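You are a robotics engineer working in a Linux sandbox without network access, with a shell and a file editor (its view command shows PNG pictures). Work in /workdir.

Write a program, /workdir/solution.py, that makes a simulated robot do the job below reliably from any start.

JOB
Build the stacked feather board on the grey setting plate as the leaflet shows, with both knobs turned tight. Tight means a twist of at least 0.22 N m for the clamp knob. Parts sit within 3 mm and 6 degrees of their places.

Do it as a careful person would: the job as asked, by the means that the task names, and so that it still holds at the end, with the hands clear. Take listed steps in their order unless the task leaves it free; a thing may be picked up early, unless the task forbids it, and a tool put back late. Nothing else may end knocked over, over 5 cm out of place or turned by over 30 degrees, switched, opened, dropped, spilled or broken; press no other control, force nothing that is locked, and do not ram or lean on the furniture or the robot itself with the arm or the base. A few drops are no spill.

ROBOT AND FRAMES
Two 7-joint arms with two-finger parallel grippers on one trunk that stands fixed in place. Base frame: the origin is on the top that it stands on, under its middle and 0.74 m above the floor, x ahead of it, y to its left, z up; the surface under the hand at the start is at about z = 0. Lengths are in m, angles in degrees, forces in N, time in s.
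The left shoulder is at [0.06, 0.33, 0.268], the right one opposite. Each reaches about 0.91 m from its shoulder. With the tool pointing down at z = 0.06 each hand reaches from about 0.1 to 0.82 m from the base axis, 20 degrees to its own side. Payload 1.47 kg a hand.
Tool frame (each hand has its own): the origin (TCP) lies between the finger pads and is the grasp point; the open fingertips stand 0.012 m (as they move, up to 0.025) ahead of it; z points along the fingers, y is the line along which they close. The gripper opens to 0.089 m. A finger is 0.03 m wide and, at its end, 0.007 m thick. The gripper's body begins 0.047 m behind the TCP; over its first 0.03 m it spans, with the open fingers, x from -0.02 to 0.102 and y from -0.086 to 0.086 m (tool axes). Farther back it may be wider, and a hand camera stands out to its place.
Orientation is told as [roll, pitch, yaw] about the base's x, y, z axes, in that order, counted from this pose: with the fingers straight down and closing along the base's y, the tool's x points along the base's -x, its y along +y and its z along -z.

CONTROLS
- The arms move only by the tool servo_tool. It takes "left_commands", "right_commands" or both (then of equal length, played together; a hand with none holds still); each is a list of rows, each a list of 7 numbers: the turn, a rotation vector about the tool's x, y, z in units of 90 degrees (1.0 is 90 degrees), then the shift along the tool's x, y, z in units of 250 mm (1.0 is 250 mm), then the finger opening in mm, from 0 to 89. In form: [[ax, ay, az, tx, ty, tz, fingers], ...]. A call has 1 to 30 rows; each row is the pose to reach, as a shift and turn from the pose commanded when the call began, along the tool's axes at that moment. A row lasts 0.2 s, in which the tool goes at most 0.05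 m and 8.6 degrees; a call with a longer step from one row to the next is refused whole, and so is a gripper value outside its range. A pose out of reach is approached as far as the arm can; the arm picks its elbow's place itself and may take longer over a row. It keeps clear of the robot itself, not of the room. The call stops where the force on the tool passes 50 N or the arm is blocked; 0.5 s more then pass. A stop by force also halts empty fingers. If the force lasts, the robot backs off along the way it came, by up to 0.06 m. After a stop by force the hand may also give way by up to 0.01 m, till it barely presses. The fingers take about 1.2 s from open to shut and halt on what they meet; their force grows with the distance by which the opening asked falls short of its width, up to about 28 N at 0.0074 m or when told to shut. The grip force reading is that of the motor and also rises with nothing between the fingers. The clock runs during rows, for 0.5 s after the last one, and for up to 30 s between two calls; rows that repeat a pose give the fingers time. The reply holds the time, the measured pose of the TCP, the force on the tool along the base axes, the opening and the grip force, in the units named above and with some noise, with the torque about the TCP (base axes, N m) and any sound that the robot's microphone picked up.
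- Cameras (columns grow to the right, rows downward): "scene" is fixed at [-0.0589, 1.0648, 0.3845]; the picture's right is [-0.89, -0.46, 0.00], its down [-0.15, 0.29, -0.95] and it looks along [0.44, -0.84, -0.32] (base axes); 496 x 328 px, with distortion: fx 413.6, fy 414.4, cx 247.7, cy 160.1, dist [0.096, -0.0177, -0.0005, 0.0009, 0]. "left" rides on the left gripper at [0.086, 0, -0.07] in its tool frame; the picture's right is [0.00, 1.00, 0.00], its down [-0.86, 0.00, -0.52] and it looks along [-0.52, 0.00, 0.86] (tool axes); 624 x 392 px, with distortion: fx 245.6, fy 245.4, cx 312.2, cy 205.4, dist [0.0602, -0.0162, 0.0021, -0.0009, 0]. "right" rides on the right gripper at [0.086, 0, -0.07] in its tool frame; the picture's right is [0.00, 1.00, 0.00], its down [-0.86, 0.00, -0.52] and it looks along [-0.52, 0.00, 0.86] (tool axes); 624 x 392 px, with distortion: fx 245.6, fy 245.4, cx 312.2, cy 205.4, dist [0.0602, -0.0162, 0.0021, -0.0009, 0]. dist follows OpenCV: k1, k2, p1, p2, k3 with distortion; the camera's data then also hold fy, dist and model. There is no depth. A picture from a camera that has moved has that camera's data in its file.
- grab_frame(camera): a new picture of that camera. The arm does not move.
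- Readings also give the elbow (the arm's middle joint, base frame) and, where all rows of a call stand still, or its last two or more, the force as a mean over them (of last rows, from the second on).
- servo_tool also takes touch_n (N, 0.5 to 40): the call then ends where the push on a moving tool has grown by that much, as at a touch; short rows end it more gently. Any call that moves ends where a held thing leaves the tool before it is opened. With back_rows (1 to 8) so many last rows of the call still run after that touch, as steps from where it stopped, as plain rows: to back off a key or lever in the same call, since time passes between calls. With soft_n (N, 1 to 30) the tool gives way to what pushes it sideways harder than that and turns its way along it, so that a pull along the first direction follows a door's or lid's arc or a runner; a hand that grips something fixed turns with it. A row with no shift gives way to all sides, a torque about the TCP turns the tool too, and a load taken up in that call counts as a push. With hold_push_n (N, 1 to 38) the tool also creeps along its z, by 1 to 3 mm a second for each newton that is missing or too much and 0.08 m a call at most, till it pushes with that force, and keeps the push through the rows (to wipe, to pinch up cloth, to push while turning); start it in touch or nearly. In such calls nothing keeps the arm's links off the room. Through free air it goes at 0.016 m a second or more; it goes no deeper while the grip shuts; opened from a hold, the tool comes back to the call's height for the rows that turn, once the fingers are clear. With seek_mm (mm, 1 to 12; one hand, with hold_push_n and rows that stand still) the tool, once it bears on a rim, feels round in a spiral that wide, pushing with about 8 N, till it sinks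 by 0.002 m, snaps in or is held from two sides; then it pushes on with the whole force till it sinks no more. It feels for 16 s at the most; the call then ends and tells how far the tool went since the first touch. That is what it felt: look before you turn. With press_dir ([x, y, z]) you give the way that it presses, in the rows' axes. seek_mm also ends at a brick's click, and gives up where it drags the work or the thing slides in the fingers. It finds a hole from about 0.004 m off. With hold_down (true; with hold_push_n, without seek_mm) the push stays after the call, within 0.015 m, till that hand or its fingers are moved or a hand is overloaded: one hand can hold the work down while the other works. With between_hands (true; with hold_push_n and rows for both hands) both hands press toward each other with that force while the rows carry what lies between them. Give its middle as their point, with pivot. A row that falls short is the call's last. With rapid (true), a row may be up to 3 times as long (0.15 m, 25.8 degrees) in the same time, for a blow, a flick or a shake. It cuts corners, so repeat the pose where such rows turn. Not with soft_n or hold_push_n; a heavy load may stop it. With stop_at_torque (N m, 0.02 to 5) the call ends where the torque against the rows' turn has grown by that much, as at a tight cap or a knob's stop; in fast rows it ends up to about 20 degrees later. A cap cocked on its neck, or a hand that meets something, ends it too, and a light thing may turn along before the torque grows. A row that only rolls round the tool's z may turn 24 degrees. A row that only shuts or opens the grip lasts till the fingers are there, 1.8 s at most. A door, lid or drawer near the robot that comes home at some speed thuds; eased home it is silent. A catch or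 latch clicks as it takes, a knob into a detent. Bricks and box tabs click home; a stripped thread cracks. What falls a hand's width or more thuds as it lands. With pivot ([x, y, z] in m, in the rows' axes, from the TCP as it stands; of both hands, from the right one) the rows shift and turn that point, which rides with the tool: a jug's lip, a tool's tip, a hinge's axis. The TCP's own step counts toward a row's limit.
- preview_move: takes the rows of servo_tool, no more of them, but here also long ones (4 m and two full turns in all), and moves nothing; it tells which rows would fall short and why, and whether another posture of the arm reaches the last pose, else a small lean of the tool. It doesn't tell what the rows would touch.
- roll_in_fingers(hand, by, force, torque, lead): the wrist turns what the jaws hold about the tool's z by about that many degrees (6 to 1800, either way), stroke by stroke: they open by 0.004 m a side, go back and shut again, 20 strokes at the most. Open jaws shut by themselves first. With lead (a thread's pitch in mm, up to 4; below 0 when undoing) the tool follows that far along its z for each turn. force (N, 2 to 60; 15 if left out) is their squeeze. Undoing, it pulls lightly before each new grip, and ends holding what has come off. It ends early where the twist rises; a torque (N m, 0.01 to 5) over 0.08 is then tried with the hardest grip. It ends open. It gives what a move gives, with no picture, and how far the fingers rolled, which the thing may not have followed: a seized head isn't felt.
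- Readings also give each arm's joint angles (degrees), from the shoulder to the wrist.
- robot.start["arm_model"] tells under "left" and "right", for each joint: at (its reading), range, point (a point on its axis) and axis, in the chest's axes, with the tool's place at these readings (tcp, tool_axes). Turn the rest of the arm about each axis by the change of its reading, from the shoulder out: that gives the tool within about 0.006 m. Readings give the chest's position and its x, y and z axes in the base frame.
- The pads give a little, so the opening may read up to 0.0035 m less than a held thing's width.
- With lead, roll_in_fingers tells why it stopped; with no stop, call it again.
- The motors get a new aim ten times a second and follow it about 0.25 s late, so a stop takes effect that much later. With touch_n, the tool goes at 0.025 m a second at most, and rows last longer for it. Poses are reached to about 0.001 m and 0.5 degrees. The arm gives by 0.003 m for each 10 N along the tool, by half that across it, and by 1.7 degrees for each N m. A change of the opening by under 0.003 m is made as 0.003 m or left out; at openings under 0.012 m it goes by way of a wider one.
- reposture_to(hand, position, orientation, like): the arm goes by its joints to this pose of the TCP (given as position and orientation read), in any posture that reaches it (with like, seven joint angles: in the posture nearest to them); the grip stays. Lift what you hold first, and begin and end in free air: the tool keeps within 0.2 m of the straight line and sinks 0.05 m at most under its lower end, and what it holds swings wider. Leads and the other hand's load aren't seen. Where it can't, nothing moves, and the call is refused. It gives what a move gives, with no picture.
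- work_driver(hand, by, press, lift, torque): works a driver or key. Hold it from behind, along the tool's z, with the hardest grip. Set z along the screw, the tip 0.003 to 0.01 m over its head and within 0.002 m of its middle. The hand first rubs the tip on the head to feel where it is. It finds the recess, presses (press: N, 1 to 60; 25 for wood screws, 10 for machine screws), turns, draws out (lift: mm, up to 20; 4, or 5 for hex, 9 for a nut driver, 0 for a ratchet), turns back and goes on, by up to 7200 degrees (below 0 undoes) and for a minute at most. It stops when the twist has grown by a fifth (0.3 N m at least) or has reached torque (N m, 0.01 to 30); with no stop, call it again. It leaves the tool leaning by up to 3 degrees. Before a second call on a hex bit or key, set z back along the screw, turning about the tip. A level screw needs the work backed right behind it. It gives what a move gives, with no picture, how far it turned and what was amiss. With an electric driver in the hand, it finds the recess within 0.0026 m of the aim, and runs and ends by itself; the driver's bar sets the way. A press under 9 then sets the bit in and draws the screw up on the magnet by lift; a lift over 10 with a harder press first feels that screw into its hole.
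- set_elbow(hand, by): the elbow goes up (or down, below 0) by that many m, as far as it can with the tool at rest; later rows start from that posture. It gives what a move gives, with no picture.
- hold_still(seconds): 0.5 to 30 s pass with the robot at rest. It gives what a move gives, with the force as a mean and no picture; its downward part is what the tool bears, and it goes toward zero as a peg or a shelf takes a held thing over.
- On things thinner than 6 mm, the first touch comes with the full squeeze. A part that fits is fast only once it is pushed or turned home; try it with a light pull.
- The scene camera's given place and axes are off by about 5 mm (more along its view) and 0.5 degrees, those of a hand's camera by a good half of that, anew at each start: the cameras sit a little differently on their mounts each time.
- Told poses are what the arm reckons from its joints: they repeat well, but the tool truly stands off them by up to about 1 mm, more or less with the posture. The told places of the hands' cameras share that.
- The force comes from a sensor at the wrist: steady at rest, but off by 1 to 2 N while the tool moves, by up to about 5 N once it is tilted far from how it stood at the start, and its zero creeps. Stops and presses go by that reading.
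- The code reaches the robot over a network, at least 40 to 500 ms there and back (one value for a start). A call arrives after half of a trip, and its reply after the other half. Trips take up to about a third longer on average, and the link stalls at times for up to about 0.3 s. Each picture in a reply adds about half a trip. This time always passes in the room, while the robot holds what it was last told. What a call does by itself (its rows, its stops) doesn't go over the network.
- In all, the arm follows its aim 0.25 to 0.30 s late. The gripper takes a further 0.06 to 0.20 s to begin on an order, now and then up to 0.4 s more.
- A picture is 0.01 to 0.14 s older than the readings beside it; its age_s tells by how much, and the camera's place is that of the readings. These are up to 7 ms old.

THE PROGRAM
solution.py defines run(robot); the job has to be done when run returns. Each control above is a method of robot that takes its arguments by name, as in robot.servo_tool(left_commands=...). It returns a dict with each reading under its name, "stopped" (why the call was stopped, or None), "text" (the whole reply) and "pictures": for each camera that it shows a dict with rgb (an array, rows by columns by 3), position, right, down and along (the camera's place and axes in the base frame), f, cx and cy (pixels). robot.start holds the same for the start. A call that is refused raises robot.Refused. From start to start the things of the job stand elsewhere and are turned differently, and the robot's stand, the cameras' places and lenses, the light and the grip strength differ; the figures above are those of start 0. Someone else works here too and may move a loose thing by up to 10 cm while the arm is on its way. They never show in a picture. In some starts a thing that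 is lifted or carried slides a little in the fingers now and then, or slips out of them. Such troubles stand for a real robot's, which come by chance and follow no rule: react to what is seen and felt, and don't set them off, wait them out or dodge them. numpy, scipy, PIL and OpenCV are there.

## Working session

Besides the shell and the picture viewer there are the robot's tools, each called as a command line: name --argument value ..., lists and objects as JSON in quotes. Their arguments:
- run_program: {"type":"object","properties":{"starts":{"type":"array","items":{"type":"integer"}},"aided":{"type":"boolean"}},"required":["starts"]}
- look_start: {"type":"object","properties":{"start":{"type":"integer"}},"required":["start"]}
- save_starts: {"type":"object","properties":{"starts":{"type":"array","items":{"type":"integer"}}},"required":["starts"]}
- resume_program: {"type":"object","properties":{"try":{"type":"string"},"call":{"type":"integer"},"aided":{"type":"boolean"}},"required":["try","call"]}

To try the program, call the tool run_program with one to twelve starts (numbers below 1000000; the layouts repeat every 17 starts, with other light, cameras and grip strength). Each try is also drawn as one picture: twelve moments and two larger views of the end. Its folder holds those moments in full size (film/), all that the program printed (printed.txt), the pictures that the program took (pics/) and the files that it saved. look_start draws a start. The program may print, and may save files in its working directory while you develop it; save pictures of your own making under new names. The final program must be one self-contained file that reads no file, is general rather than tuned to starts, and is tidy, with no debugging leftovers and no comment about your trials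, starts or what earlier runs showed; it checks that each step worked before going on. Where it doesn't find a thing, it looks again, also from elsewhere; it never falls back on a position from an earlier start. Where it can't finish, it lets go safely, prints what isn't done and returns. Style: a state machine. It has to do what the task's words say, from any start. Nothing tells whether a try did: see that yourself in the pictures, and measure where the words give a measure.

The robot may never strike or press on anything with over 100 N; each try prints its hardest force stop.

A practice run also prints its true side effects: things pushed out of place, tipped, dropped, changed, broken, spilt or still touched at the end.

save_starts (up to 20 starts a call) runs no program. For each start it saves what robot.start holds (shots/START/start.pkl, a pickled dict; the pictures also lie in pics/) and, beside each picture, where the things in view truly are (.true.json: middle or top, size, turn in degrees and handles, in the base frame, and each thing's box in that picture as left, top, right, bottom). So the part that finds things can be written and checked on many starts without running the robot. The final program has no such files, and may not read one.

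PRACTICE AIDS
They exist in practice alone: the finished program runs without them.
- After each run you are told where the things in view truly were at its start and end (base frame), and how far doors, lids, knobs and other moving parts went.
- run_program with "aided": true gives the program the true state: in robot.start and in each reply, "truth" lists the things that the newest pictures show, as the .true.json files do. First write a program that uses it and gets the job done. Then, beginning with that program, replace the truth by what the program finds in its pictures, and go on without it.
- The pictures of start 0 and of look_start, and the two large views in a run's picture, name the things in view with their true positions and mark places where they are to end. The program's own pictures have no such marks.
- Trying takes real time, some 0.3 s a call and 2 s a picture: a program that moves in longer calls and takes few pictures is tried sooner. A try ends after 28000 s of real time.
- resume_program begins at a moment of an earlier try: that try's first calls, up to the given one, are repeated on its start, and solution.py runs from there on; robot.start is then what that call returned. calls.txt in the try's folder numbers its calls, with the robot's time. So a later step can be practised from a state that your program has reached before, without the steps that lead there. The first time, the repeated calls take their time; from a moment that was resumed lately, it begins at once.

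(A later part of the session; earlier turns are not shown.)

```bash
cd /workdir; cat src/f_plan.py
```

```text
# ------------------------------------------------------------------ ways to hold the parts

HOVER = 0.17


class Hold:
    """The fingertips at x, y, z (mm) of a part, the tool leaning about the line along which they close.

    z is the height of the tips' lower corners; `by_corner` puts these over x, y, not the tips' middles.
    `frame` is the tool's pose on the part, `landing` its pose over the place where the part is put down."""

    def __init__(self, x, y, z, yaw, width, lean, cost=0.0, by_corner=False, spare=16):
        tip = flat(x * MM, y * MM, z * MM, yaw) @ DOWN @ pose(turn=(0, lean, 0))
        corner = tip[:3, 0] * -0.015 * np.sign(lean)
        self.frame = pose(-corner * (by_corner, by_corner, 1)) @ tip @ pose((0, 0, -tip_reach(width)))
        self.width, self.opening, self.cost = width, width + spare, cost + abs(lean) / 10
        self.landing = self.frame

    def clears(self, shape):
        """Whether the open fingers come down past the part itself."""
        return all(Solids(shape.bulk).gap(carried(raised(self.frame, height), hand_balls(self.opening))) > 0.003
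                   for height in (0, 0.006, 0.012))


def knob_holds(leans):
    """Each jaw lies on one lobe, which puts the knob's axis midway between them."""
    return [Hold(0, 0, 9, yaw, 41, lean) for yaw in range(0, 360, 36) for lean in leans]


def rail_holds(xs, leans):
    return [Hold(x, y, 5.5, yaw, width, lean, cost + abs(x) / 20) for y, width, cost in ((-32.5, 33, 0), (37, 22, 0.3))
            for yaw in (0, 180) for x in xs for lean in leans]


def feather_holds(leans):
    """By the tail, by the head, and aslant over the tail, which swings into line as the jaws shut."""
    return [hold for turn, lean in itertools.product((0, 180), leans) for hold in (
        Hold(-12.25, -23.2, 2.5, 60 + turn, 7.8, lean), Hold(0, 12.4, 2.5, 75 + turn, 15.7, lean, 1, by_corner=True),
        *[Hold(-13.3, -25, 2.5, 60 + turn + skew, 7.8, lean, 5, spare=34) for skew in (35, -35)])
        if hold.clears(FEATHER)]


LEANS = (0, 15, -15, 28, -28, 40, -40, 50, -50)
FITTING_HOLDS = {  # holds in which a part can be fitted
    BAR: [Hold(-25, 0, 4, 0, 19, 0), Hold(25, 0, 4, 180, 19, 0)],
    BODY: rail_holds((0, -15, 15), (0,)),
    FEATHER: [Hold(-12.25, -23.2, 2, 240, 7.8, 0), Hold(-13.25, -24.9, 2, 240, 7.8, -12, 2)],
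    SPACER: [Hold(0, 0, 10, yaw, 28, 0) for yaw in range(0, 360, 30)],
    KNOB: knob_holds((0,)),
}
SHIFTING_HOLDS = {  # holds in which a part can be put elsewhere on the table
    BAR: [Hold(side * 25, 0, 2, 90 + side * 90, 19, lean) for side in (1, -1) for lean in (0, 12)],
    BODY: rail_holds((0, -25, 25), LEANS[:5]),
    FEATHER: feather_holds(LEANS),
    SPACER: [Hold(0, 0, 6, yaw, 28, lean) for yaw in range(0, 360, 30) for lean in LEANS],
    KNOB: knob_holds(LEANS),
}


GRIPS = {  # where a fallen part can be gripped: a point (mm) and a direction in its own frame, and its width there
    BAR: [((0, 0, 4.5), UP, 9), ((0, 0, 4.5), (0, 1, 0), 19)],
    BODY: [((0, 37, 9.5), (0, 1, 0), 22), ((0, -32.5, 9.5), (0, 1, 0), 33)],
    FEATHER: [((0, 6, 8), UP, 16), ((-13, -24.5, 8), UP, 16), ((-12.25, -23.2, 8), (0.866, -0.5, 0), 7.8)],
    SPACER: [((0, 0, 14), flat(0, 0, 0, yaw)[:3, 0], 28) for yaw in range(0, 180, 15)],
    KNOB: [((0, 0, 18), flat(0, 0, 0, yaw)[:3, 1], 41) for yaw in range(0, 180, 36)],
}
MOST_TILT, DRAWN_BACK = 62, pose((0, 0, -0.04))


def righting_holds(part):
    """Holds for a fallen part. Each lands with the hand tilted, and the part as low and as nearly upright as may be."""
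    skin, holds = SKINS[part.shape][:, :3], []
    floor = apply(part.pose, skin)[:, 2].min() / MM
    for (point, across, width), turn, lean in itertools.product(GRIPS[part.shape], (90, -90), LEANS):
        (x, y, z), axis = apply(part.pose, np.array(point) * MM) / MM, part.pose[:3, :3] @ across
        if abs(axis[2]) < (0.45 if part.shape is not SPACER else 0.14):
            hold = Hold(x, y, max(floor + 2, z - 12), np.degrees(np.arctan2(axis[1], axis[0])) + turn, width, lean,
                        by_corner=z - floor < 12)
            hold.frame = inv(part.pose) @ hold.frame
            full_turn = turn_of(swing(hold.frame[:3, 2], -UP))
            tilted = pose(turn=full_turn * max(0, 1 - MOST_TILT / max(norm(full_turn), 1)))
            balls, points = carried(tilted @ hold.frame, hand_balls(hold.opening)), apply(tilted, skin)
            height = -min(points[:, 2].min(), (balls[:, 2] - 1.25 * balls[:, 3]).min())
            hold.landing = raised(tilted, height) @ hold.frame
            hold.cost = abs(lean) / 30 + norm(turn_of(tilted)) / 10 + (points - skin)[:, 2].mean() / 0.004 + height / 0.004
            holds.append(hold)
    return holds


def load_balls(shape, in_hand):
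    """A held part as balls in the tool's frame."""
    corners = np.array(list(itertools.product((-1, 0, 1), (-1, 1), (-1, 1))))
    return np.vstack([np.column_stack([apply(in_hand @ T, corners * half), np.full(len(corners), rounding + 0.008)])
                      for T, half, rounding in shape.bulk])


# ------------------------------------------------------------------ planning moves

# A way down to a goal: the pose and joint angles above it, the least gap on the way, and whether
# the arm has to fold up or swing its elbow so far that it may fall short.
Reach = collections.namedtuple("Reach", "goal hover joints gap strained")


class Planner:
    """Finds postures and routes for one arm among given boxes."""

    def __init__(self, chain, boxes):
        self.chain, self.room, self.room_and_foot = chain, Solids(boxes), Solids(boxes + chain.column(22))

    def hand_gap(self, T, balls):
        balls = carried(T, balls)
        above_table = (balls[:, 2] - balls[:, 3])[balls[:, 3] > 0.01].min()
        return min(self.room_and_foot.gap(balls), above_table)

    def links_clear(self, joints):
        return self.chain.allows(joints) and self.room.gap(self.chain.balls(joints)[1]) > 0.005

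    def stance(self, goal, above=()):
        """Joint angles at the last of the poses `above`, from which the tool can go through them to the goal.

        Also tells whether that strains the arm."""
        for swing in (0, 15, -15, 30, -30, 45, -45):
            joints = low = self.chain.posture(goal, swing)
            for T in above:
                joints = self.chain.follow(joints, T) if self.links_clear(joints) else None
            if self.links_clear(joints):
                return joints, low[3] > 175 or abs(swing) > 15 or abs(joints[2]) > 60
        return None, True

    def reach(self, goal, opening, least=0.003):
        """A straight way down to the goal with the fingers at this opening, or None."""
        height = max(HOVER - goal[2, 3], 0.06)
        gap = min(self.hand_gap(raised(goal, share * height), hand_balls(opening))
                  for share in (0, 0.05, 0.1, 0.2, 0.35, 0.5, 0.75, 1))
        above = [raised(goal, share * height) for share in (0.25, 0.5, 0.75, 1)]
        joints, strained = self.stance(goal, above) if gap > least else (None, True)
        return None if joints is None else Reach(goal, above[-1], joints, gap, strained)

    def route(self, start, end, balls):
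        """The joint angles to stop at on a clear way from start to end, or None."""
        def drawn_in(joints):
            T = self.chain.forward(joints)[0]
            out = T[:2, 3] - self.chain.base
            bearing = np.clip(np.arctan2(out[1], out[0]), -1.1, 1.1)
            place = self.chain.base + 0.34 * np.array([np.cos(bearing), np.sin(bearing)])
            return self.chain.follow(joints, flat(*place, 0.27, yaw_of(T @ DOWN)) @ DOWN, 0)

        def gap(joints):
            T, links = self.chain.balls(joints)
            return min(self.hand_gap(T, balls), self.room.gap(links))

        least = min(0.02, gap(start), gap(end)) - 0.004
        for via in ([], [(start + end) / 2], [start], [end], [start, end]):
            stops = [start, *map(drawn_in, via), end]
            if all(map(self.chain.allows, stops[1:-1])) and all(
                    gap(joints) > least for a, b in zip(stops, stops[1:]) for joints in np.linspace(a, b, 20)):
                return [stop for a, b in zip(stops, stops[1:])
                        for stop in np.linspace(a, b, 2 + int(abs(a[0] - b[0]) / 75))[1:]]
        return None
```

```bash
cd /workdir; cat src/g_job.py
```

```text
# ------------------------------------------------------------------ the job

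Step = collections.namedtuple("Step", "shape tier x")
STEPS = [Step(BAR, 0, 0),
         Step(BODY, 0, 0), *[Step(FEATHER, 0, x) for x in POCKET_X], *[Step(SPACER, 0, x) for x in STUD_X],
         Step(BODY, 1, 0), *[Step(FEATHER, 1, x) for x in POCKET_X], *[Step(KNOB, 1, x) for x in STUD_X]]
TIER_Z = (9 * MM, 56 * MM)
STROKE, PITCH, TIGHT = 216, 1.25 * MM, 0.38  # a knob's turn per grip (degrees), its thread, its final twist (N m)
MOST_FAULTS, MOST_CHOICES, MOST_TOLL = 50, 200, 3.3

# How a part goes in: the heights over its seat (m) at which it enters and at which it is let go, the
# push (N) that tells of a miss, and the offsets (mm) at which it is tried.
Fitting = collections.namedtuple("Fitting", "mouth let_go force offsets")
FITTINGS = {
    BAR: Fitting(0.009, 0.0065, 2, [(0, y) for y in (0, 0, 0.5, -0.5, 1, -1)]),
    BODY: Fitting(None, 0.0005, 6, [(x, 0) for x in (0, 0.9, -0.9, 1.8, -1.8)]),
    FEATHER: Fitting(0.016, 0.0005, 2.5, [(0, 0), (0, 0), (0.7, 0), (-0.7, 0), (0, 0.7), (0, -0.7)]),
    SPACER: Fitting(None, 0.0005, 6, [(0, 0)] * 3),
    KNOB: Fitting(None, 0.014, 6, [(0, 0), (1, 0), (-1, 0), (0, 1), (0, -1)]),
}

# Which arm takes which part in which hold, and where to; step is None when it is only put elsewhere.
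Plan = collections.namedtuple("Plan", "arm part hold pick place target step")


class Job:
    """The state machine. Each state is a method that returns the next one; a Fault leads to `recover`."""

    def __init__(self, robot):
        self.robot = robot
        self.arms = [Arm(robot, "left"), Arm(robot, "right")]
        self.crew, self.views, self.parked = [], [], set()
        self.plate = self.bench = self.plan = self.in_hand = self.sighted = None
        self.placed, self.slack, self.hints = {}, set(), []
        self.setbacks, self.tries, self.faults, self.attempt = [], collections.Counter(), 0, 0

    def run(self, state):
        while state:
            debug_state(self, state)  #dbg
            try:
                state = state()
            except (Fault, self.robot.Refused) as fault:
                print(f"{state.__name__}: {fault}")
                self.faults += 1
                if self.plan:
                    self.blame(fault)
                state = self.recover if self.bench and self.faults < MOST_FAULTS else self.give_up

    def blame(self, fault):
        """Notes the poses of the tool that had a part in a fault, so that later plans shun them."""
        arm, _, _, pick, place = self.plan[:5]
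        if not isinstance(fault, OutOfReach):
            self.setbacks.append((arm, pick.goal, 1))
        elif self.in_hand is None:
            self.setbacks.append((arm, pick.goal, 3))
        else:
            self.setbacks += [(arm, pick.goal, 1.5), (arm, place.goal, 1.5)]

    # ---- where things belong

    @property
    def step(self):
        return next((step for step in STEPS if step not in self.placed or step in self.slack), None)

    def seat(self, step):
        """The pose in which a step's part belongs, from the measured poses of the parts under it."""
        def under(other):
            return self.placed[other].pose if other in self.placed else self.seat(other)

        if step.shape is BAR:
            return self.plate @ GROOVE
        if step.shape is FEATHER:
            return under(Step(BODY, step.tier, 0)) @ flat(step.x * MM, -49.15 * MM, 3 * MM)
        on_body = 0 if step.shape is BODY else BODY.height
        return under(STEPS[0]) @ flat(step.x * MM, 0, TIER_Z[step.tier] + on_body)

    def mouth(self, step):
        """How high over its seat a step's part enters: the rim of its pocket, or the tips of the studs."""
        return FITTINGS[step.shape].mouth or GROOVE[2, 3] + STUD_TOP - self.seat(step)[2, 3]

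    def finished_boxes(self):
        return [box for step in STEPS for box in Part(step.shape, self.seat(step)).boxes()]

    def askew(self):
        """Whether the top body has to be squared up before the next part goes on."""
        step = Step(BODY, self.step.tier, 0)
        if step not in self.placed or self.tries["squaring", step] >= 4 or Step(KNOB, 1, STUD_X[0]) in self.placed:
            return False
        slots = apply(inv(self.seat(step)) @ self.placed[step].pose, lift([(x, 0) for x in STUD_X], 0))
        return np.abs(slots[:, 1]).max() > (0.003 if self.step.shape is FEATHER else 0.0012)

    def in_seat(self, step, T):
        """Whether a part at T sits where it belongs; a body may lie anywhere along its slots."""
        off = inv(self.seat(step)) @ T
        play = (0.0025, 0.008 if step.shape is BODY else 0.0025, 0.0025)
        turn = wrap(yaw_of(off), step.shape.period) if step.shape.period > 90 else 0
        return all(np.abs(off[:3, 3]) < play) and abs(turn) < 6 and off[2, 2] > 0.995

    def build_in(self, step, part):
        if step not in self.placed:
            self.bench.loose.remove(part)
            self.bench.built.append(part)
            self.placed[step], part.fallen = part, False

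    def lose(self, part, where):
        """Forgets where a part is, and notes where to look for it."""
        for parts in (self.bench.loose, self.bench.built):
            parts[:] = [other for other in parts if other is not part]
        self.placed = {step: other for step, other in self.placed.items() if other is not part}
        self.hints.append((part.shape, where[:2, 3]))

    def holding(self):
        return abs(self.plan.arm.gap - self.plan.hold.width) < 4

    def check_grip(self):
        if not self.holding():
            raise Fault(f"the {self.plan.part.shape.name} is not between the fingers")

    # ---- getting about

    def planner(self, arm, but=None, others_parked=True, more=()):
        if self.bench:
            boxes = self.bench.boxes(but)
        else:
            boxes = [block(0, 0, 0, 3000, 3000, 200), block(980, 0, 0, 1000, 3000, 480)]
        for other in self.arms:
            if other is not arm:
                boxes = boxes + other.chain.column(65) + [TRUNK]
                if not others_parked:
                    T, links = other.chain.balls(other.joints)
                    boxes += [(pose(ball[:3]), np.zeros(3), ball[3])
                              for ball in [*links, *carried(T, hand_balls(89))] if ball[3] > 0.012]
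        return Planner(arm.chain, boxes + list(more))

    def travel(self, arm, joints, goal, make_room=True):
        """Takes an arm by its joints to a posture, after parking the other one."""
        for other in self.arms:
            if make_room and other is not arm and other not in self.parked:
                self.park(other)
        balls, held = hand_balls(round(arm.opening)), None
        if self.in_hand is not None and arm is self.plan.arm:
            held = self.plan.part
            balls = np.vstack([balls, load_balls(held.shape, self.in_hand)])
        stops = self.planner(arm, held, others_parked=False).route(arm.joints, joints, balls)
        if stops is None:
            raise OutOfReach(f"the {arm.hand} arm has no clear route")
        self.parked.discard(arm)
        for stop in stops[:-1]:
            arm.reposture(stop, arm.chain.forward(stop)[0])
        arm.reposture(joints, goal)

    def park(self, arm):
        bearing = np.copysign(52, arm.chain.base[1])
        goal = flat(*arm.chain.base, 0.3, bearing) @ flat(0.42, 0, 0, 180) @ DOWN
        self.travel(arm, arm.chain.posture(goal, 0), goal, make_room=False)
        self.parked.add(arm)

    def look_from(self, arm, x, y, z, yaw):
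        """A view from this place, or None where the arm cannot get there."""
        goal = flat(x, y, z, yaw) @ DOWN
        planner = self.planner(arm)
        joints = planner.stance(goal)[0] if planner.hand_gap(goal, hand_balls(89)) > 0.01 else None
        if joints is None:
            return None
        try:
            self.travel(arm, joints, goal)
        except OutOfReach:
            return None
        if arm.opening < 89:
            arm.set_fingers(89)
        return arm.look()

    def look_at(self, place, arm, yaws=None, height=0.13, back=0.02):
        """A view of a place from the first of these sides that the arm can get to, or None."""
        for yaw in yaws or yaw_of(arm.aim @ DOWN) + np.array([0, 40, -40, 90, -90, 180]):
            if view := self.look_from(arm, *(flat(*place, height, yaw) @ flat(-back, 0))[:3, 3], yaw):
                return view
        return None

    def look_round(self, place, height, back):
        """Views of a place from three sides, as far as an arm gets there."""
        views = []
        for arm in sorted(self.crew, key=lambda arm: norm(arm.chain.base - place) + 0.2 * (arm in self.parked)):
            out = place - arm.chain.base
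            for side in np.degrees(np.arctan2(out[1], out[0])) + np.array([60, 180, 300]):
                view = (self.look_at(place, arm, [side, side + 35, side - 35], height, back)
                        or self.look_at(place, arm, [side, side + 35, side - 35], height + 0.07, back - 0.04))
                views += [view] if view else []
            if len(views) > 1:
                break
        return views

    # ---- making plans

    def toll(self, arm, goal):
        """How much has gone wrong for an arm at or near a pose of its tool."""
        return sum(weight * np.exp(-(norm(T[:3, 3] - goal[:3, 3]) / 0.03) ** 2)
                   * (0.2 + np.exp(-(norm(turn_of(inv(T) @ goal)) / 12) ** 2))
                   for other, T, weight in self.setbacks if other is arm)

    def reach(self, planner, arm, goal, opening, least=0.003):
        return planner.reach(goal, opening, least) if self.toll(arm, goal) < MOST_TOLL else None

    def placings(self, arm, step):
        """For each hold with which the arm can fit the step's part: hold, reach and target."""
        planner, seat, found = self.planner(arm), self.seat(step), []
        wrist = -arm.chain.wrist_sense * STROKE / 2 if step.shape is KNOB else 0
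        known = {}
        for hold in FITTING_HOLDS[step.shape]:
            options = []
            for turn in range(0, 360, 36 if step.shape is KNOB else step.shape.period or 30):
                target = seat @ flat(0, 0, 0, turn)
                goal = raised(target, FITTINGS[step.shape].let_go) @ hold.frame
                key = (goal.round(5) + 0.0).tobytes()
                if key not in known:
                    known[key] = self.reach(planner, arm, goal, hold.width + 6, 0.0015)
                if known[key]:
                    cost = abs(known[key].joints[6] - wrist) / 90 + self.toll(arm, goal)
                    options.append((cost, turn, known[key], target))
            if options:
                found.append((hold, *min(options)[2:]))
        return found

    def fitting_plan(self, step, parts, placings, strained):
        """The best way to take one of the parts straight to its seat, or None."""
        plans = []
        for part, arm in itertools.product(parts, placings):
            planner = self.planner(arm, part)
            for hold, place, target in placings[arm]:
                pick = not part.fallen and self.reach(planner, arm, part.pose @ hold.frame, hold.opening)
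                if pick and pick.strained <= strained:
                    cost = (hold.cost + self.toll(arm, pick.goal) + self.toll(arm, place.goal) + (arm in self.parked)
                            + max(0, 1 - pick.gap / 0.01) + 1.5 * place.strained
                            + abs(pick.joints[6] - place.joints[6]) / 500)
                    plans.append((cost, Plan(arm, part, hold, pick, place, target, step)))
        return min(plans, key=lambda pair: pair[0])[1] if plans else None

    def picks(self, part, strained, more=()):
        """The ways to lift a part from where it lies, the handiest first: cost, arm, hold and reach."""
        planners = {arm: self.planner(arm, part, more=more) for arm in self.crew}
        holds = righting_holds(part) if part.fallen else SHIFTING_HOLDS[part.shape]
        ways = [(hold.cost + self.toll(arm, part.pose @ hold.frame), arm, hold) for arm in self.crew for hold in holds]
        for cost, arm, hold in sorted(ways, key=lambda way: way[0]):
            pick = self.reach(planners[arm], arm, part.pose @ hold.frame, hold.opening)
            if pick and pick.strained <= strained:
                yield cost + 3 * max(0, 1 - pick.gap / 0.012), arm, hold, pick

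    def shifting_plan(self, part, strained, fitters=None):
        """A way to stand the part where one of the pairs of arm and hold can take it with ease, or None."""
        def easy(arm, goal, opening, least):
            reach = self.reach(planners[arm], arm, goal, opening, least)
            return reach if reach and not reach.strained else None

        fitters = fitters or [(self.crew[0], FITTING_HOLDS[part.shape][0])]
        picks = sorted(itertools.islice(self.picks(part, strained), 8), key=lambda way: way[0])
        planners = {arm: self.planner(arm, part, more=self.finished_boxes()) for arm in self.crew}
        spots = self.bench.free_spots(part)[:120:3]
        for group in (picks[:1], picks[1:]) if part.fallen else (picks,):
            for spot, yaw in itertools.product(spots if group else (), range(0, 360, 30)):
                target = flat(*spot, yaw)
                if any(easy(arm, target @ hold.frame, hold.opening, 0.01) for arm, hold in fitters):
                    for _, arm, hold, pick in group:
                        place = easy(arm, target @ hold.landing, hold.opening, 0.003)
                        if place and (not part.fallen or easy(arm, place.goal @ DRAWN_BACK, hold.opening, 0.003)):
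                            return Plan(arm, part, hold, pick, place, target, None)
        return None

    def clearing_plan(self):
        """A way to right a fallen part, or to shift one that the board would make hard to get at; or None."""
        for part, strained in itertools.product(self.bench.loose, (False, True)):
            if self.tries["clearing", part] < 3 and (part.fallen or not (
                    self.placed or part.shape is BAR or any(self.picks(part, strained, self.finished_boxes())))):
                self.tries["clearing", part] += strained
                if plan := self.shifting_plan(part, strained):
                    self.tries["clearing", part] += not strained
                    return plan
        return None

    def go_down_on(self, step, T, holds, wrist):
        """Brings open fingers down around a part that is built in, as if it lay at T."""
        part, options = self.placed[step], []
        for arm, hold in itertools.product(self.crew, holds):
            if reach := self.reach(self.planner(arm, part), arm, T @ hold.frame, hold.opening):
                cost = (hold.cost + self.toll(arm, reach.goal) + (arm in self.parked) + 2 * reach.strained
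                        + abs(reach.joints[6] - arm.chain.wrist_sense * wrist) / 90)
                options.append((cost, Plan(arm, part, hold, reach, reach, T, step)))
< truncated lines 289-418 >
...an.step[1:], "fallen" * part.fallen, part.shape.name, (part.pose[:2, 3] / MM).round(), arm.hand, pick.joints.round(), "gap", round(pick.gap / MM), "lean", round(tilt_of(pick.goal)), round(tilt_of(place.goal)), "strained" * int(pick.strained), "place strained" * int(place.strained))  #dbg
        view = self.look_at(part.pose[:2, 3], arm) if tilt_of(pick.goal) > 30 and not part.fallen else None
        self.travel(arm, pick.joints, pick.hover)
        if not arm.can_reach(place.hover):
            self.setbacks.append((arm, place.goal, 3))
            self.plan = None
            raise Fault(f"the {arm.hand} arm could not bring the {part.shape.name} to its place")
        arm.set_fingers(hold.opening)
        view = view or arm.look()
        debug_save(self, view, "approach", held=part.pose, shape=part.shape.name)  #dbg
        shown = self.bench.update(view, part.pose[:2, 3])
        if part not in (self.bench.loose if part.fallen else shown):
            self.lose(part, part.pose)
            raise Fault(f"the {part.shape.name} is not where it was")
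        pick = self.planner(arm, part).reach(part.pose @ hold.frame, hold.opening, 0.001)
        if not pick:
            raise Fault(f"there is no room to take the {part.shape.name} this way")
        self.plan = self.plan._replace(pick=pick)
        return self.take

    def take(self):
        """Goes down, makes sure from close by that the part is still there, grips and lifts it."""
        arm, part, hold, pick = self.plan[:4]
        if not arm.can_glide(pick.goal):
            raise OutOfReach(f"the {part.shape.name} is out of reach this way")
        arm.glide(pick.hover)
        arm.glide(raised(pick.goal, 0.03))
        if not part.fallen:
            view = arm.look()
            close = self.bench.refit(view, part, (2, 2, 0, 0, 0, 2 if part.shape.period else 0))
            d = inv(part.pose) @ close.pose; print("   close", d[:2, 3] / MM, "%.1f" % yaw_of(d), "%.2f %.2f" % close[1:])  #dbg
            debug_save(self, view, "close", held=close.pose, shape=part.shape.name)  #dbg
            if close.seen > 0.3 and (close.match < 0.35 or apart(close.pose, part.pose) > 0.003):
                raise Fault(f"the {part.shape.name} has been moved")
        if arm.feel(pick.goal, 4):
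            raise Fault(f"the fingers met something beside the {part.shape.name}")
        arm.set_fingers(0)
        print("   gap %.1f" % arm.gap, (arm.pose[:3, 3] - pick.goal[:3, 3]) / MM)  #dbg
        self.check_grip()
        self.in_hand = inv(raised(pick.goal, arm.pose[2, 3] - pick.goal[2, 3])) @ part.pose
        arm.rise(pick.hover[2, 3])
        return self.carry

    def carry(self):
        arm, place = self.plan.arm, self.plan.place
        self.check_grip()
        self.travel(arm, place.joints, place.hover)
        self.check_grip()
        self.attempt = 0
        return self.line_up if self.plan.step else self.set_down

    def set_down(self):
        """Puts the held part on the table; from under one that is being righted, the hand is drawn out."""
        arm, part, hold, pick, place, target, _ = self.plan
        arm.glide(raised(place.goal, 0.03))
        arm.feel(place.goal, 3)
        print("   set down", (arm.pose[:3, 3] - place.goal[:3, 3]) / MM, bool(arm.stopped))  #dbg
        debug_look(self, arm, "landing") if part.fallen else 0  #dbg
        arm.set_fingers(hold.opening)
        part.pose, self.in_hand = target, None
        if part.fallen and place is not pick:
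            arm.glide(arm.aim @ DRAWN_BACK, 0.045)
            part.fallen = False
        arm.rise(place.hover[2, 3])
        view = self.look_at(target[:2, 3], arm) or arm.look()
        debug_save(self, view, "down", held=part.pose, shape=part.shape.name)  #dbg
        if part not in self.bench.update(view, target[:2, 3]):
            self.lose(part, target)
            if self.bench.lacks(part.shape):
                raise Fault(f"the {part.shape.name} does not stand where it was put")
        return self.choose

    # ---- states: fitting a part

    def line_up(self):
        """Holds the part over its seat and measures both in one picture."""
        arm, part, _, _, _, target, step = self.plan
        if self.attempt == len(FITTINGS[part.shape].offsets):
            raise Fault(f"the {part.shape.name} does not go in")
        over = raised(target, self.mouth(step) + 0.012) @ inv(self.in_hand)
        if self.attempt:
            arm.glide(over)
        elif arm.feel(over, 4):
            raise Fault(f"the {part.shape.name} met something above its seat")
        self.check_grip()
        view = arm.look()
        part.pose = view.tool @ self.in_hand
        base = self.placed[Step(BODY, step.tier, 0)] if step.shape is FEATHER else self.bench.plate
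        found = self.bench.refit(view, base, (2, 2, 1.5, 0, 0, 1) if step.shape is FEATHER else (1, 1, 1, 0, 0, 0.2))
        d = inv(base.pose) @ found.pose; print("   base", d[:3, 3] / MM, "%.1f" % yaw_of(d), "%.2f %.2f" % found[1:], end="")  #dbg
        guess, seen = raised(part.pose, found.pose[2, 3] - base.pose[2, 3]), self.bench.masked(view, part)
        held = fit([(seen, edges) for edges in silhouette(view, part.shape, guess)], guess,
                   (3, 1, 0, 0, 0, 0), (12, 8, 5, 3, 2.5), inv(self.in_hand))
        shift = self.in_hand[:3, :3] @ (inv(guess) @ held.pose)[:3, 3]
        print("   held", shift[:2] / MM, "%.2f %.2f" % held[1:])  #dbg
        debug_save(self, view, "lineup", held=held.pose, base=found.pose)  #dbg
        if (held.match < 0.35 or not -0.003 < shift[0] < 0.0019) and self.tries["grip", step] < 3:
            self.tries["grip", step] += 1
            raise Fault(f"the {part.shape.name} has slid in the fingers")
        self.sighted = found.pose @ inv(base.pose) @ target @ inv(guess) @ part.pose
        self.in_hand = self.in_hand @ inv(guess) @ held.pose
        return self.enter

    def enter(self):
        """Tries the part's leading end in the mouth of its seat, with a light touch; the bar goes in end first."""
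        arm, part, hold, _, _, _, step = self.plan
        fitting = FITTINGS[part.shape]
        side = np.sign(hold.frame[0, 3]) * (part.shape is BAR)
        lead = np.array([0.095 * side, 0.0065 * (part.shape is FEATHER), 0])
        dip = pose(lead * 0.98, (0, 2 * side, 0)) @ inv(pose(lead)) if side else np.eye(4)
        mouth = self.sighted @ flat(*np.array(fitting.offsets[self.attempt]) * MM, self.mouth(step))
        goal, point = mouth @ dip @ inv(self.in_hand), apply(self.in_hand, lead)
        before = arm.force  #dbg
        touched = (arm.settle(raised(goal, 0.0018), point, 0.25 * MM)
                   or arm.feel(raised(arm.aim, -0.006), fitting.force, 0.0013))
        print("   enter", fitting.offsets[self.attempt], arm.miss(goal, point) / MM, arm.force - before, touched)  #dbg
        if part.shape is BAR and not touched:
            arm.glide(arm.aim @ self.in_hand @ flat(side * 0.0023, 0) @ inv(self.in_hand), 0.001)
            touched = arm.feel(mouth @ flat(side * 0.0003, 0, -0.0022) @ inv(self.in_hand), 5, 0.001)
            print("   level", touched, arm.force - before)  #dbg
        if part.shape is SPACER and touched:
            arm.servo([arm.aim] * 2, hold_push_n=6, seek_mm=4)
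            print(arm.text[-300:])  #dbg
            touched = arm.pose[2, 3] > goal[2, 3] - 0.003
        self.attempt += 1
        return self.line_up if touched else self.start_thread if part.shape is KNOB else self.lower

    def lower(self):
        arm, part, hold, _, place, _, _ = self.plan
        goal = raised(self.sighted, FITTINGS[part.shape].let_go) @ inv(self.in_hand)
        arm.feel(raised(arm.aim, goal[2, 3] - arm.pose[2, 3]), 9)
        print("   lowered", (arm.pose[:3, 3] - goal[:3, 3]) / MM, arm.force, bool(arm.stopped)) if arm.stopped else 0  #dbg
        self.check_grip()
        if arm.pose[2, 3] > goal[2, 3] + 0.006:
            raise Fault(f"the {part.shape.name} stops short of its seat")
        arm.set_fingers(hold.width + 6)
        self.in_hand = None
        self.build_in(self.step, part)
        arm.glide(raised(arm.aim, 0.02), 0.01)
        arm.rise(place.hover[2, 3])
        return self.check

    def square_up(self):
        """Shuts the jaws on the back rail of the top body, which draws it to the middle of its slots."""
        step = Step(BODY, self.step.tier, 0)
        self.tries["squaring", step] += 1
        self.go_down_on(step, self.seat(step), [hold for hold in FITTING_HOLDS[BODY] if hold.frame[1, 3] > 0], 0)
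        arm, _, hold, reach = self.plan[:4]
        arm.settle(reach.goal, np.zeros(3), 0.3 * MM)
        arm.set_fingers(0)
        print("   squared", arm.hand, arm.gap, arm.force)  #dbg
        arm.set_fingers(hold.width + 8)
        arm.rise(reach.hover[2, 3])
        return self.check

    def check(self):
        """Sees whether the part lies in its seat, and where the body under it has got to."""
        arm, part, _, _, _, _, step = self.plan
        view = arm.look()
        plate = self.bench.refit(view, self.bench.plate, (1.5, 1.5, 1.5, 0, 0, 0.4))
        view.tool = self.plate @ inv(plate.pose) @ view.tool
        for other in dict.fromkeys([Step(BODY, step.tier, 0), step] if step.shape is not BAR else [step]):
            if other == step:
                part.pose = self.seat(step)
            found = self.bench.refit(view, self.placed[other], (2, 2, 0, 0, 0, 2 if other.shape.period > 90 else 0))
            d = inv(self.seat(other)) @ found.pose; print("   check", other.shape.name, d[:2, 3] / MM, "%.1f" % yaw_of(d), "%.2f %.2f" % found[1:], end="")  #dbg
            self.placed[other].pose = found.pose
        print()  #dbg
        debug_save(self, view, "check", held=part.pose, shape=part.shape.name)  #dbg
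        if found.seen > 0.25 and not (found.match > 0.4 and self.in_seat(step, found.pose)):
            if part.shape is KNOB:
                self.slack.add(step)
            elif self.tries["squaring", step] == 0:
                self.lose(part, part.pose)
            raise Fault(f"the {part.shape.name} is not in its seat")
        return self.choose

    # ---- states: turning a knob

    def start_thread(self):
        """Sets the knob on the thread and turns it on a little."""
        arm, part, hold, _, _, _, step = self.plan
        if not arm.feel(raised(arm.aim, -0.008), 3, 0.002):
            raise Fault("the knob does not meet its thread")
        print("   knob z %.1f" % ((arm.pose @ self.in_hand)[2, 3] / MM), arm.joints)  #dbg
        arm.twist((arm.pose @ self.in_hand)[:2, 3], STROKE / 2, 8, PITCH)
        self.check_grip()
        part.pose, self.in_hand = arm.pose @ self.in_hand, None
        self.build_in(step, part)
        self.slack.add(step)
        arm.set_fingers(hold.opening)
        return self.find_axis

    def regain_knob(self):
        self.go_down_on(self.step, self.placed[self.step].pose, FITTING_HOLDS[KNOB], 0)
        return self.find_axis

    def find_axis(self):
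        """Sees the knob's brass ring from two sides and centres the open hand on it."""
        arm, part = self.plan[:2]
        views = [arm.look()]
        arm.roll(-STROKE / 2)
        views.append(arm.look())
        found = fit([(view, KNOB_RING) for view in views], part.pose, (2, 2, 2, 0, 0, 0), (9, 7, 5, 3, 2))
        print("   axis", (found.pose[:3, 3] - part.pose[:3, 3]) / MM, found.pose[:3, 3] / MM, "%.2f" % found.match)  #dbg
        debug_save(self, views[0], "axis", held=found.pose)  #dbg
        if found.match < 0.3:
            raise Fault("the knob is not seen on its stud")
        part.pose = found.pose
        arm.settle(pose(found.pose[:3, 3] - apply(arm.aim, inv(self.plan.hold.frame)[:3, 3])) @ arm.aim,
                   np.zeros(3), 0.25 * MM)
        self.attempt = 0
        return self.screw

    def screw(self):
        """One stroke on the knob, which ends early where the twist grows."""
        arm, part, hold = self.plan[:3]
        self.attempt += 1
        if self.attempt > 16:
            raise Fault("the knob does not get tight")
        idle, start = arm.moment[2], arm.aim
        arm.set_fingers(0)
        self.check_grip()
        force = arm.force  #dbg
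        arm.twist(arm.aim[:2, 3], STROKE, 8, PITCH, stop_at_torque=0.12)
        print("   stroke", arm.force - force, "%.2f" % arm.moment[2], round(arm.joints[6]), bool(arm.stopped)) if arm.stopped or self.attempt == 2 else 0  #dbg
        for _ in range(10 if arm.stopped else 0):
            arm.twist(arm.aim[:2, 3], 4, 1.5, 0)
            print("   %.2f" % (arm.moment[2] - idle), end="")  #dbg
            if arm.moment[2] - idle > TIGHT:
                self.slack.remove(self.plan.step)
                break
        part.pose = arm.aim @ inv(hold.frame)
        arm.set_fingers(hold.opening)
        if self.plan.step in self.slack:
            arm.roll(-36 * round((yaw_of(start) - yaw_of(arm.aim) + 18) % 360 / 36 - 0.5))
            return self.screw
        print("  z %.1f" % (part.pose[2, 3] / MM))  #dbg
        arm.rise(self.plan.place.hover[2, 3])
        return self.check

    # ---- states: when something has gone wrong, and the end

    def recover(self):
        """Brings the hand up and looks; a part that it still holds is put back where it came from."""
        if not self.plan:
            return self.choose
        arm, part, hold, pick = self.plan[:4]
        debug_look(self, arm, "recover")  #dbg
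        if self.in_hand is not None and not self.holding():
            self.lose(part, arm.pose)
            self.in_hand = None
        elif self.in_hand is None and part.fallen:
            self.lose(part, part.pose)
        if self.in_hand is None and arm.opening < hold.width:
            arm.set_fingers(min(max(arm.gap + 10, hold.opening), 89))
        arm.rise(HOVER)
        if self.in_hand is None:
            self.bench.update(arm.look(), arm.pose[:2, 3], 0.16)
            self.plan = None
            return self.choose
        self.plan = self.plan._replace(place=pick, target=pick.goal @ inv(hold.frame), step=None)
        return self.carry

    def give_up(self):
        """Sets down what is still held, draws the hand clear and says what is left to do."""
        with contextlib.suppress(Fault, self.robot.Refused):
            if self.plan:
                arm = self.plan.arm
                if self.in_hand is not None and self.holding():
                    arm.feel(raised(arm.aim, -(arm.pose @ self.in_hand)[2, 3]), 3)
                arm.set_fingers(min(arm.gap + 12, 89))
                arm.rise(HOVER)
        print("Not done:", ", ".join(step.shape.name for step in STEPS if step not in self.placed or step in self.slack))

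    def finish(self):
        for arm in self.crew:
            if arm not in self.parked:
                self.park(arm)
        print("The feather board is built.")


def run(robot):
    job = Job(robot)
    job.run(job.seek_plate)
```

```bash
cd /workdir; sed -n 285,422p src/g_job.py
```

```text
            if reach := self.reach(self.planner(arm, part), arm, T @ hold.frame, hold.opening):
                cost = (hold.cost + self.toll(arm, reach.goal) + (arm in self.parked) + 2 * reach.strained
                        + abs(reach.joints[6] - arm.chain.wrist_sense * wrist) / 90)
                options.append((cost, Plan(arm, part, hold, reach, reach, T, step)))
        if not options:
            raise Fault(f"the {part.shape.name} on the board cannot be reached")
        self.plan = min(options, key=lambda pair: pair[0])[1]
        arm, _, hold, reach = self.plan[:4]
        self.travel(arm, reach.joints, reach.hover)
        arm.set_fingers(hold.opening)
        arm.glide(raised(reach.goal, 0.025))
        if arm.feel(reach.goal, 3):
            raise Fault(f"the fingers met something beside the {part.shape.name}")

    # ---- states: getting to know the bench

    def seek_plate(self):
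        left, right = self.arms
        for arm, y, yaw in ((left, 0.17, 0), (left, 0.5, 0), (left, 0.3, 90), (right, -0.2, -20), (left, 0.62, 90)):
            view = self.look_from(arm, 0.3, y, 0.26, yaw)
            self.plate = find_plate([view]) if view else None
            if self.plate is not None:
                self.views.append((arm, view))
                return self.survey
        raise Fault("the setting plate is not in sight")

    def survey(self):
        """Each arm that reaches the plate looks over its side of the bench and checks its camera on the plate."""
        x, y = self.plate[:2, 3]
        crew = [arm for arm in self.arms if norm(arm.chain.base - (x, y)) < 0.7]
        stations = [(y + dy, np.copysign(90, dy)) for dy in (0.3, 0.13, 0.01, -0.1, -0.27, -0.44)]
        for arm in crew:
            views = [self.look_from(arm, 0.34, station, 0.26, yaw) for station, yaw in stations
                     if arm is min(crew, key=lambda other: abs(other.chain.base[1] - station))]
            self.views += [(arm, view) for view in views if view]
            views = [self.look_from(arm, x + dx, y + dy, z, yaw) for dx, dy, z, yaw in (
                (0, -0.05, 0.2, -90), (0.03, 0, 0.15, 180), (0, 0.04, 0.17, 90), (0.03, -0.02, 0.2, 20),
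                (0.02, -0.16, 0.18, 90))]
            views = [view for view in views if view] + [view for owner, view in self.views
                                                        if owner is arm and apart(view.camera, self.plate) < 0.3]
            mount, plate, match = calibrate(views, self.plate)
            pickle.dump([dict(rgb=v.rgb.astype(np.uint8), f=v.focal[0], fy=v.focal[1], cx=v.centre[0], cy=v.centre[1], dist=v.dist, tool=v.tool, mount=v.mount.copy()) for v in views], open(f"cal_{arm.hand}.pkl", "wb"))  #dbg
            print("calibrated", arm.hand, len(views), mount[:3, 3] / MM, plate[:2, 3] / MM, "%.2f %.2f" % (yaw_of(plate), match))  #dbg
            if match > 0.7:
                arm.mount[:], self.plate = mount, plate
                self.crew.append(arm)
        pickle.dump([dict(rgb=v.rgb.astype(np.uint8), f=v.focal[0], fy=v.focal[1], cx=v.centre[0], cy=v.centre[1], dist=v.dist, tool=v.tool, mount=v.mount.copy()) for _, v in self.views], open("survey.pkl", "wb"))  #dbg
        if not self.crew:
            raise Fault("the setting plate cannot be measured")
        self.bench = Bench([view for _, view in self.views], self.plate)
        print(dict(collections.Counter(part.shape.name for part in self.bench.loose)))  #dbg
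        return self.choose

    def search(self):
        """Has the whole bench looked over for the next step's part."""
        self.tries["search", self.step] += 1
        if self.tries["search", self.step] > 2:
            print(f"No {self.step.shape.name} is to be found.")
            return self.give_up
        self.hints += [(self.step.shape, np.array([x, self.plate[1, 3] + dy]))
                       for dy in (-0.66, 0.44, -0.44, 0.22, -0.22, 0) for x in (0.22, 0.45)]
        return self.choose

    def hunt(self):
        """Looks round a place where a missing part may have got to, upright or not."""
        shape, place = self.hints.pop()
        views = self.look_round(place, 0.2, 0)
        for view in views:
            self.bench.update(view, place, 0.18)
            debug_save(self, view, "hunt", shape=shape.name, place=place)  #dbg
        T = self.bench.find_fallen(views, shape, place, 0.18, self.seat(self.step))
        if T is None:
            return self.choose
        self.sighted = Part(shape, T, fallen=True)
        return self.examine

    def examine(self):
        """Sees from close by how a fallen part lies; it may after all be in its seat."""
        part, step = self.sighted, self.step
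        middle = apply(part.pose, SKINS[part.shape][:, :3]).mean(0)
        self.bench.loose.append(part)
        views = self.look_round(middle[:2], middle[2] + 0.12, 0.07)
        self.bench.loose.remove(part)
        T = self.bench.find_fallen(views, part.shape, middle[:2], 0.06, self.seat(step))
        part.pose = part.pose if T is None else T
        [debug_save(self, view, "examine", shape=part.shape.name, held=part.pose) for view in views]  #dbg
        print("   lies", apply(part.pose, SKINS[part.shape][:, :3]).mean(0) / MM, -part.pose[2, :3], [(t["centre"], t["tilt"]) for t in self.robot.truth or [] if norm(np.array(t["centre"]) - middle) < 0.03])  #dbg
        self.bench.loose.append(part)
        if step.shape is part.shape is not KNOB and self.in_seat(step, part.pose):
            self.build_in(step, part)
            part.pose = self.seat(step)
        return self.choose

    # ---- states: fetching a part

    def choose(self):
        """Picks the part, the arm and the hold for the next step, or for a part that has to be shifted first."""
        step, self.plan = self.step, None
        self.hints = [(shape, place) for shape, place in self.hints if self.bench.lacks(shape)]
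        self.tries["choice"] += 1
        if step is None:
            return self.finish
        if self.tries["choice"] > MOST_CHOICES:
            return self.give_up
        if self.hints:
            return self.hunt
        if step in self.slack:
            return self.regain_knob
        self.plan = self.clearing_plan()
        if self.plan:
            return self.approach
        if self.askew():
            return self.square_up
        parts = [part for part in self.bench.loose if part.shape is step.shape]
        if not parts:
            return self.search
        placings = {arm: self.placings(arm, step) for arm in self.crew}
        fitters = [(arm, hold) for arm in self.crew for hold, _, _ in placings[arm]]
        for strained in (False, True) if fitters else ():
            self.plan = self.plan or self.fitting_plan(step, parts, placings, strained)
            for part in parts:
                self.plan = self.plan or self.shifting_plan(part, strained, fitters)
        if not self.plan:
            for part in parts if fitters else ():
                self.lose(part, part.pose)
            self.setbacks = [(arm, T, weight / 2) for arm, T, weight in self.setbacks]
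            self.faults += 6
            raise Fault(f"no {step.shape.name} can be brought to its seat")
        return self.approach

    def approach(self):
        """Looks at the part from above; it or its neighbours may have been moved since they were last seen."""
        arm, part, hold, pick, place = self.plan[:5]
        print("  ", self.plan.step and self.plan.step[1:], "fallen" * part.fallen, part.shape.name, (part.pose[:2, 3] / MM).round(), arm.hand, pick.joints.round(), "gap", round(pick.gap / MM), "lean", round(tilt_of(pick.goal)), round(tilt_of(place.goal)), "strained" * int(pick.strained), "place strained" * int(place.strained))  #dbg
        view = self.look_at(part.pose[:2, 3], arm) if tilt_of(pick.goal) > 30 and not part.fallen else None
        self.travel(arm, pick.joints, pick.hover)
        if not arm.can_reach(place.hover):
            self.setbacks.append((arm, place.goal, 3))
```

```bash
cd /workdir; cat dev/debug.py dev/lib.py dev/e1.py build.py; cat fl lg; ls runs/030_start2 | head -30; ls runs
```

```text
import pickle, os, sys, traceback
np.set_printoptions(precision=2, suppress=True, linewidth=200)
CALLS = [0]; SAVED = []; STOP_AT = globals().get('STOP_AT')
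SHAPES = {s.name: s for s in (PLATE, BAR, BODY, FEATHER, SPACER, KNOB)}
Shape.__reduce__ = lambda s: (shape_named, (s.name,))
def shape_named(n): return SHAPES[n]
class Counting:
    def __init__(s, r): s.r = r; s.start = r.start; s.Refused = r.Refused; s.last = r.start; s.truth = None
    def __getattr__(s, n):
        f = getattr(s.r, n)
        def g(**k):
            out = f(**k)
            CALLS[0] += 1
            if 't' in out: s.last = out
            if out.get('truth'): s.truth = out['truth']
            return out
        return g
class P(pickle.Pickler):
    def persistent_id(s, o):
        if isinstance(o, Counting): return 'robot'
        if isinstance(o, Shape): return 'shape:' + o.name
        if isinstance(o, type) and globals().get(o.__name__) is o and o.__module__ == Job.__module__: return 'class:' + o.__name__
def debug_state(job, state):
    n = state.__name__
    if n in ('choose', 'line_up', 'start_thread') or n.startswith('recover'):
        if n != 'line_up': print(f'[{n} call {CALLS[0]} t {job.robot.last["t"]:.0f}]')
        v = job.views; job.views = []
        with open(f'state_{CALLS[0]}.pkl', 'wb') as f: P(f).dump((job, n, CALLS[0]))
        job.views = v
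    if STOP_AT and n == 'choose' and len(job.placed) >= STOP_AT: raise SystemExit
def debug_save(job, view, tag, **more):
    SAVED.append(dict(tag=tag, call=CALLS[0], step=STEPS.index(job.step) if job.step else -1, rgb=view.rgb.astype(np.uint8), focal=view.focal, centre=view.centre, dist=view.dist, tool=view.tool, mount=view.mount.copy(), gap=job.plan.arm.gap if job.plan else 89,
        in_hand=job.in_hand, target=job.plan.target if job.plan else None, built=[(p.shape.name, p.pose) for p in job.bench.built], loose=[(p.shape.name, p.pose) for p in job.bench.loose], plate=job.plate, truth=job.robot.truth, **more))
def debug_look(job, arm, tag, **more):
    debug_save(job, arm.look(), tag, shape=job.plan.part.shape.name, **more)
def run(robot):
    robot = Counting(robot)
    sys.stdout = open('log.txt', 'w', buffering=1)
    try:
        if globals().get('RESUME'):
            class U(pickle.Unpickler):
                def persistent_load(s, k): return robot if k == 'robot' else SHAPES[k[6:]] if k.startswith('shape:') else globals()[k[6:]]
            import io, base64, zlib
            job, n, CALLS[0] = U(io.BytesIO(zlib.decompress(base64.b64decode(RESUME)))).load()
            job.run(getattr(job, globals().get('RESUME_STATE') or n))
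        else:
            job = Job(robot); job.run(job.seek_plate)
    except SystemExit: pass
    except Exception: traceback.print_exc(file=sys.stdout)
    pickle.dump(SAVED, open('views.pkl', 'wb'))
    sys.stdout = sys.__stdout__
import glob,pickle,json,time,sys
exec(''.join(open(f).read() for f in sorted(glob.glob('/workdir/src/[a-z]_*.py'))))
np.set_printoptions(precision=3,suppress=True,linewidth=170)
def load(f): return pickle.load(open(f,'rb'))
_a=np.radians(31.1); CAM=np.eye(4); CAM[:3,:3]=np.array([[0,1,0],[-np.cos(_a),0,-np.sin(_a)],[-np.sin(_a),0,np.cos(_a)]]).T; CAM[:3,3]=[0.086,0,-0.07]
def mkview(p,g=88.8): return View(p,camera_frame(p)@inv(CAM),CAM,g)
OFF={'feather':(-0.008,-0.0115),'feather board body':(0,-0.007),'clamp knob':(0.002,0),'spacer':(0,0),'mitre bar':(0,0)}
SH={'feather':FEATHER,'feather board body':BODY,'clamp knob':KNOB,'spacer':SPACER,'mitre bar':BAR}
def true_pose(t): return flat(t['centre'][0],t['centre'][1],t['foot_top_z'][0],t['yaw'])@flat(-OFF[t['name']][0],-OFF[t['name']][1])
def overlay(v,items,k=2.0,crop=None,mask=False,gamma=1.0):
    im=v.rgb[...,::-1].copy()
    if mask: im[v.hidden>0]=im[v.hidden>0]*0.7+[40,0,40]
    im=cv2.resize((255*(im/255)**gamma).clip(0,255).astype(np.uint8),None,fx=k,fy=k,interpolation=cv2.INTER_CUBIC)
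    for P,col in items:
        for u in v.project(P): cv2.circle(im,tuple(int(x) for x in ((u+0.5)*k-0.5)*16),12,col,-1,cv2.LINE_AA,4)
    if crop: im=im[int(crop[1]*k):int(crop[3]*k),int(crop[0]*k):int(crop[2]*k)]
    return im[::-1,::-1]
def sheet(ims,n,name='a'):
    ims=list(ims)
    while len(ims)%n: ims.append(ims[0]*0)
    cv2.imwrite(f'/workdir/v/{name}.png',np.vstack([np.hstack(ims[i:i+n]) for i in range(0,len(ims),n)]))
class Fake:
    def __init__(s,start): s.start=start
def survey(s):
    d=load(sorted(glob.glob(f'/workdir/runs/00[789]_start{s}/survey.pkl'))[-1])
    arms={h:Arm(Fake(d['start']),h) for h in ('left','right')}
    truth={}
    for w in d['views']:
        arms[w['hand']].pose=w['pose']; w['view']=arms[w['hand']].view_of(w['pic'])
    for t in sum([w['truth'] or [] for w in d['views']],list(d['start'].get('truth',[]))):
        truth[(t['name'],tuple(np.round(t['centre'],3)))]=t
    return d,arms,list(truth.values())
SN={s.name:s for s in (PLATE,BAR,BODY,FEATHER,SPACER,KNOB)}
def views(run):
    L=load(glob.glob(f'/workdir/runs/{run}*/views.pkl')[0])
    for w in L:
        w['view']=View(dict(rgb=w['rgb'],f=w['focal'][0],fy=w['focal'][1],cx=w['centre'][0],cy=w['centre'][1],dist=w['dist']),w['tool'],w['mount'],w['gap'])
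    return L
def show(w,k=1.25,crop=None,gamma=0.8,mask=False):
    sh=SN[w['shape']] if 'shape' in w else STEPS[w['step']].shape; it=[]
    if 'held' in w: it.append((apply(w['held'],sh.edges[:,:3]),(0,0,255)))
    elif w['in_hand'] is not None: it.append((apply(w['tool']@w['in_hand'],sh.edges[:,:3]),(0,255,255)))
    if 'base' in w: it.append((apply(w['base'],(BODY if sh is FEATHER else PLATE).edges[:,:3]),(255,0,0)))
    im=np.ascontiguousarray(overlay(w['view'],it,k,crop,mask,gamma)); cv2.putText(im,f"{w['tag']} s{w['step']} c{w['call']}",(5,15),0,0.5,(255,255,255)); return im
def state(run,call):
    class U(pickle.Unpickler):
        def persistent_load(s,k): return None if k=='robot' else SN[k[6:]] if k.startswith('shape:') else globals()[k[6:]]
    return U(open(glob.glob(f'/workdir/runs/{run}*/state_{call}.pkl')[0],'rb')).load()[0]
def pic(run,pat,mount=None,gap=88):
    out=[]
    for f in sorted(glob.glob(f'/workdir/runs/{run}*/pics/{pat}.png')):
        p=json.load(open(f[:-4]+'.json')); p['rgb']=cv2.imread(f)[...,::-1]; out.append((f,mkview(p,gap)))
    return out
def benchmap(b,extra=(),k=700):
    im=np.full((int(0.85*k),int(1.7*k),3),255,np.uint8)
    px=lambda P: np.stack([(0.9-P[...,1])*k,(0.85-P[...,0])*k],-1).round().astype(np.int32)
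    u=px(b.cells[b.bare]); ok=(u[:,0]>=0)&(u[:,0]<im.shape[1])&(u[:,1]>=0)&(u[:,1]<im.shape[0]); 
    for q in u[ok]: cv2.circle(im,tuple(map(int,q)),2,(190,220,235),-1)
    for boxes,col in ((b.fixtures,(0,0,255)),([x for p in b.loose for x in p.boxes()],(0,120,0)),([x for p in b.built for x in p.boxes()],(200,0,0))):
        for box in boxes: cv2.polylines(im,[cv2.convexHull(px(corners_of(box)))],True,col,1)
    for P in extra: cv2.circle(im,tuple(map(int,px(np.array(P)))),5,(255,0,255),2)
    return im

Part.fallen = False
def exp(self):
    self.setbacks, self.tries, self.faults = [], collections.Counter(), 0
    self.hints = [(FEATHER, p) for p in self.hints]
    return self.choose
Job.exp=exp
"""build.py final | dev [stop=N] [resume=RUN:CALL] [state=NAME] [extra=FILE]"""
import glob,sys,base64,zlib,os
src=''.join(open(f).read() for f in sorted(glob.glob('/workdir/src/[a-z]_*.py')))
opt=dict(a.split('=') for a in sys.argv[2:])
if sys.argv[1]=='final':
    src=''.join(l for l in src.splitlines(True) if not l.rstrip().endswith('#dbg'))
else:
    if 'stop' in opt: src+=f"\nSTOP_AT={opt['stop']}\n"
    if 'state' in opt: src+=f"\nRESUME_STATE={opt['state']!r}\n"
    if 'resume' in opt:
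        r,c=opt['resume'].split(':'); f=glob.glob(f'/workdir/runs/{r}*/state_{c}.pkl')[0]
        src+='\nRESUME=%r\n'%base64.b64encode(zlib.compress(open(f,'rb').read(),9)).decode()
    src+=open('/workdir/dev/debug.py').read()
    if 'extra' in opt: src+=open(opt['extra']).read()
open('/workdir/solution.py','w').write(src); compile(src,'solution.py','exec'); print(len(src.splitlines()),'lines')
#!/bin/bash
# fault summary of a run
for d in /workdir/runs/$1*; do echo "== ${d##*/}"; grep -E "^[a-z_]+: |Not done|built|Error|^No " $d/log.txt | sed 's/(stopped[^:]*: /(/; s/; the commanded.*//' | cut -c1-${W:-130} | awk '{if(!($0 in n))o[++k]=$0; n[$0]++} END{for(i=1;i<=k;i++)print "  " n[o[i]] "x " o[i]}'; done
#!/bin/bash
# lg RUN [grep -v patterns]
for d in /workdir/runs/$1*; do echo "== $d"; grep -v -e "^   see " -e "^   plate" ${2:+-E -e "$2"} $d/log.txt | sed 's/  */ /g; s/\[ /[/g' | cut -c1-${W:-140}; done
calls.txt
film
film.png
log.txt
pics
printed.txt
solution.py
state_1004.pkl
state_1013.pkl
state_1016.pkl
state_1029.pkl
state_1038.pkl
state_1041.pkl
state_1054.pkl
state_1063.pkl
state_1066.pkl
state_1079.pkl
state_1088.pkl
state_1091.pkl
state_1104.pkl
state_1113.pkl
state_1116.pkl
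state_1129.pkl
state_1138.pkl
state_1141.pkl
state_1154.pkl
state_1163.pkl
state_1166.pkl
state_1179.pkl
state_1188.pkl
002_start6
003_start0
004_start0
005_start9
006_start9
007_start0
007_start8
008_start1
008_start2
008_start3
008_start4
008_start5
008_start6
008_start7
008_start8
009_start10
009_start11
009_start12
009_start13
009_start14
009_start15
009_start16
009_start9
010_start0
011_start0
012_start0
013_start0
014_start0
015_start0
016_start0
017_start0
018_start0
019_start0
020_start0
021_start0
022_start0
023_start0
024_start0
025_start1
025_start2
025_start3
026_start0
026_start1
026_start12
026_start2
026_start4
026_start9
027_start10
027_start11
027_start12
027_start13
027_start14
027_start15
027_start16
027_start5
027_start6
027_start7
027_start8
028_start13
029_start13
030_start2
```

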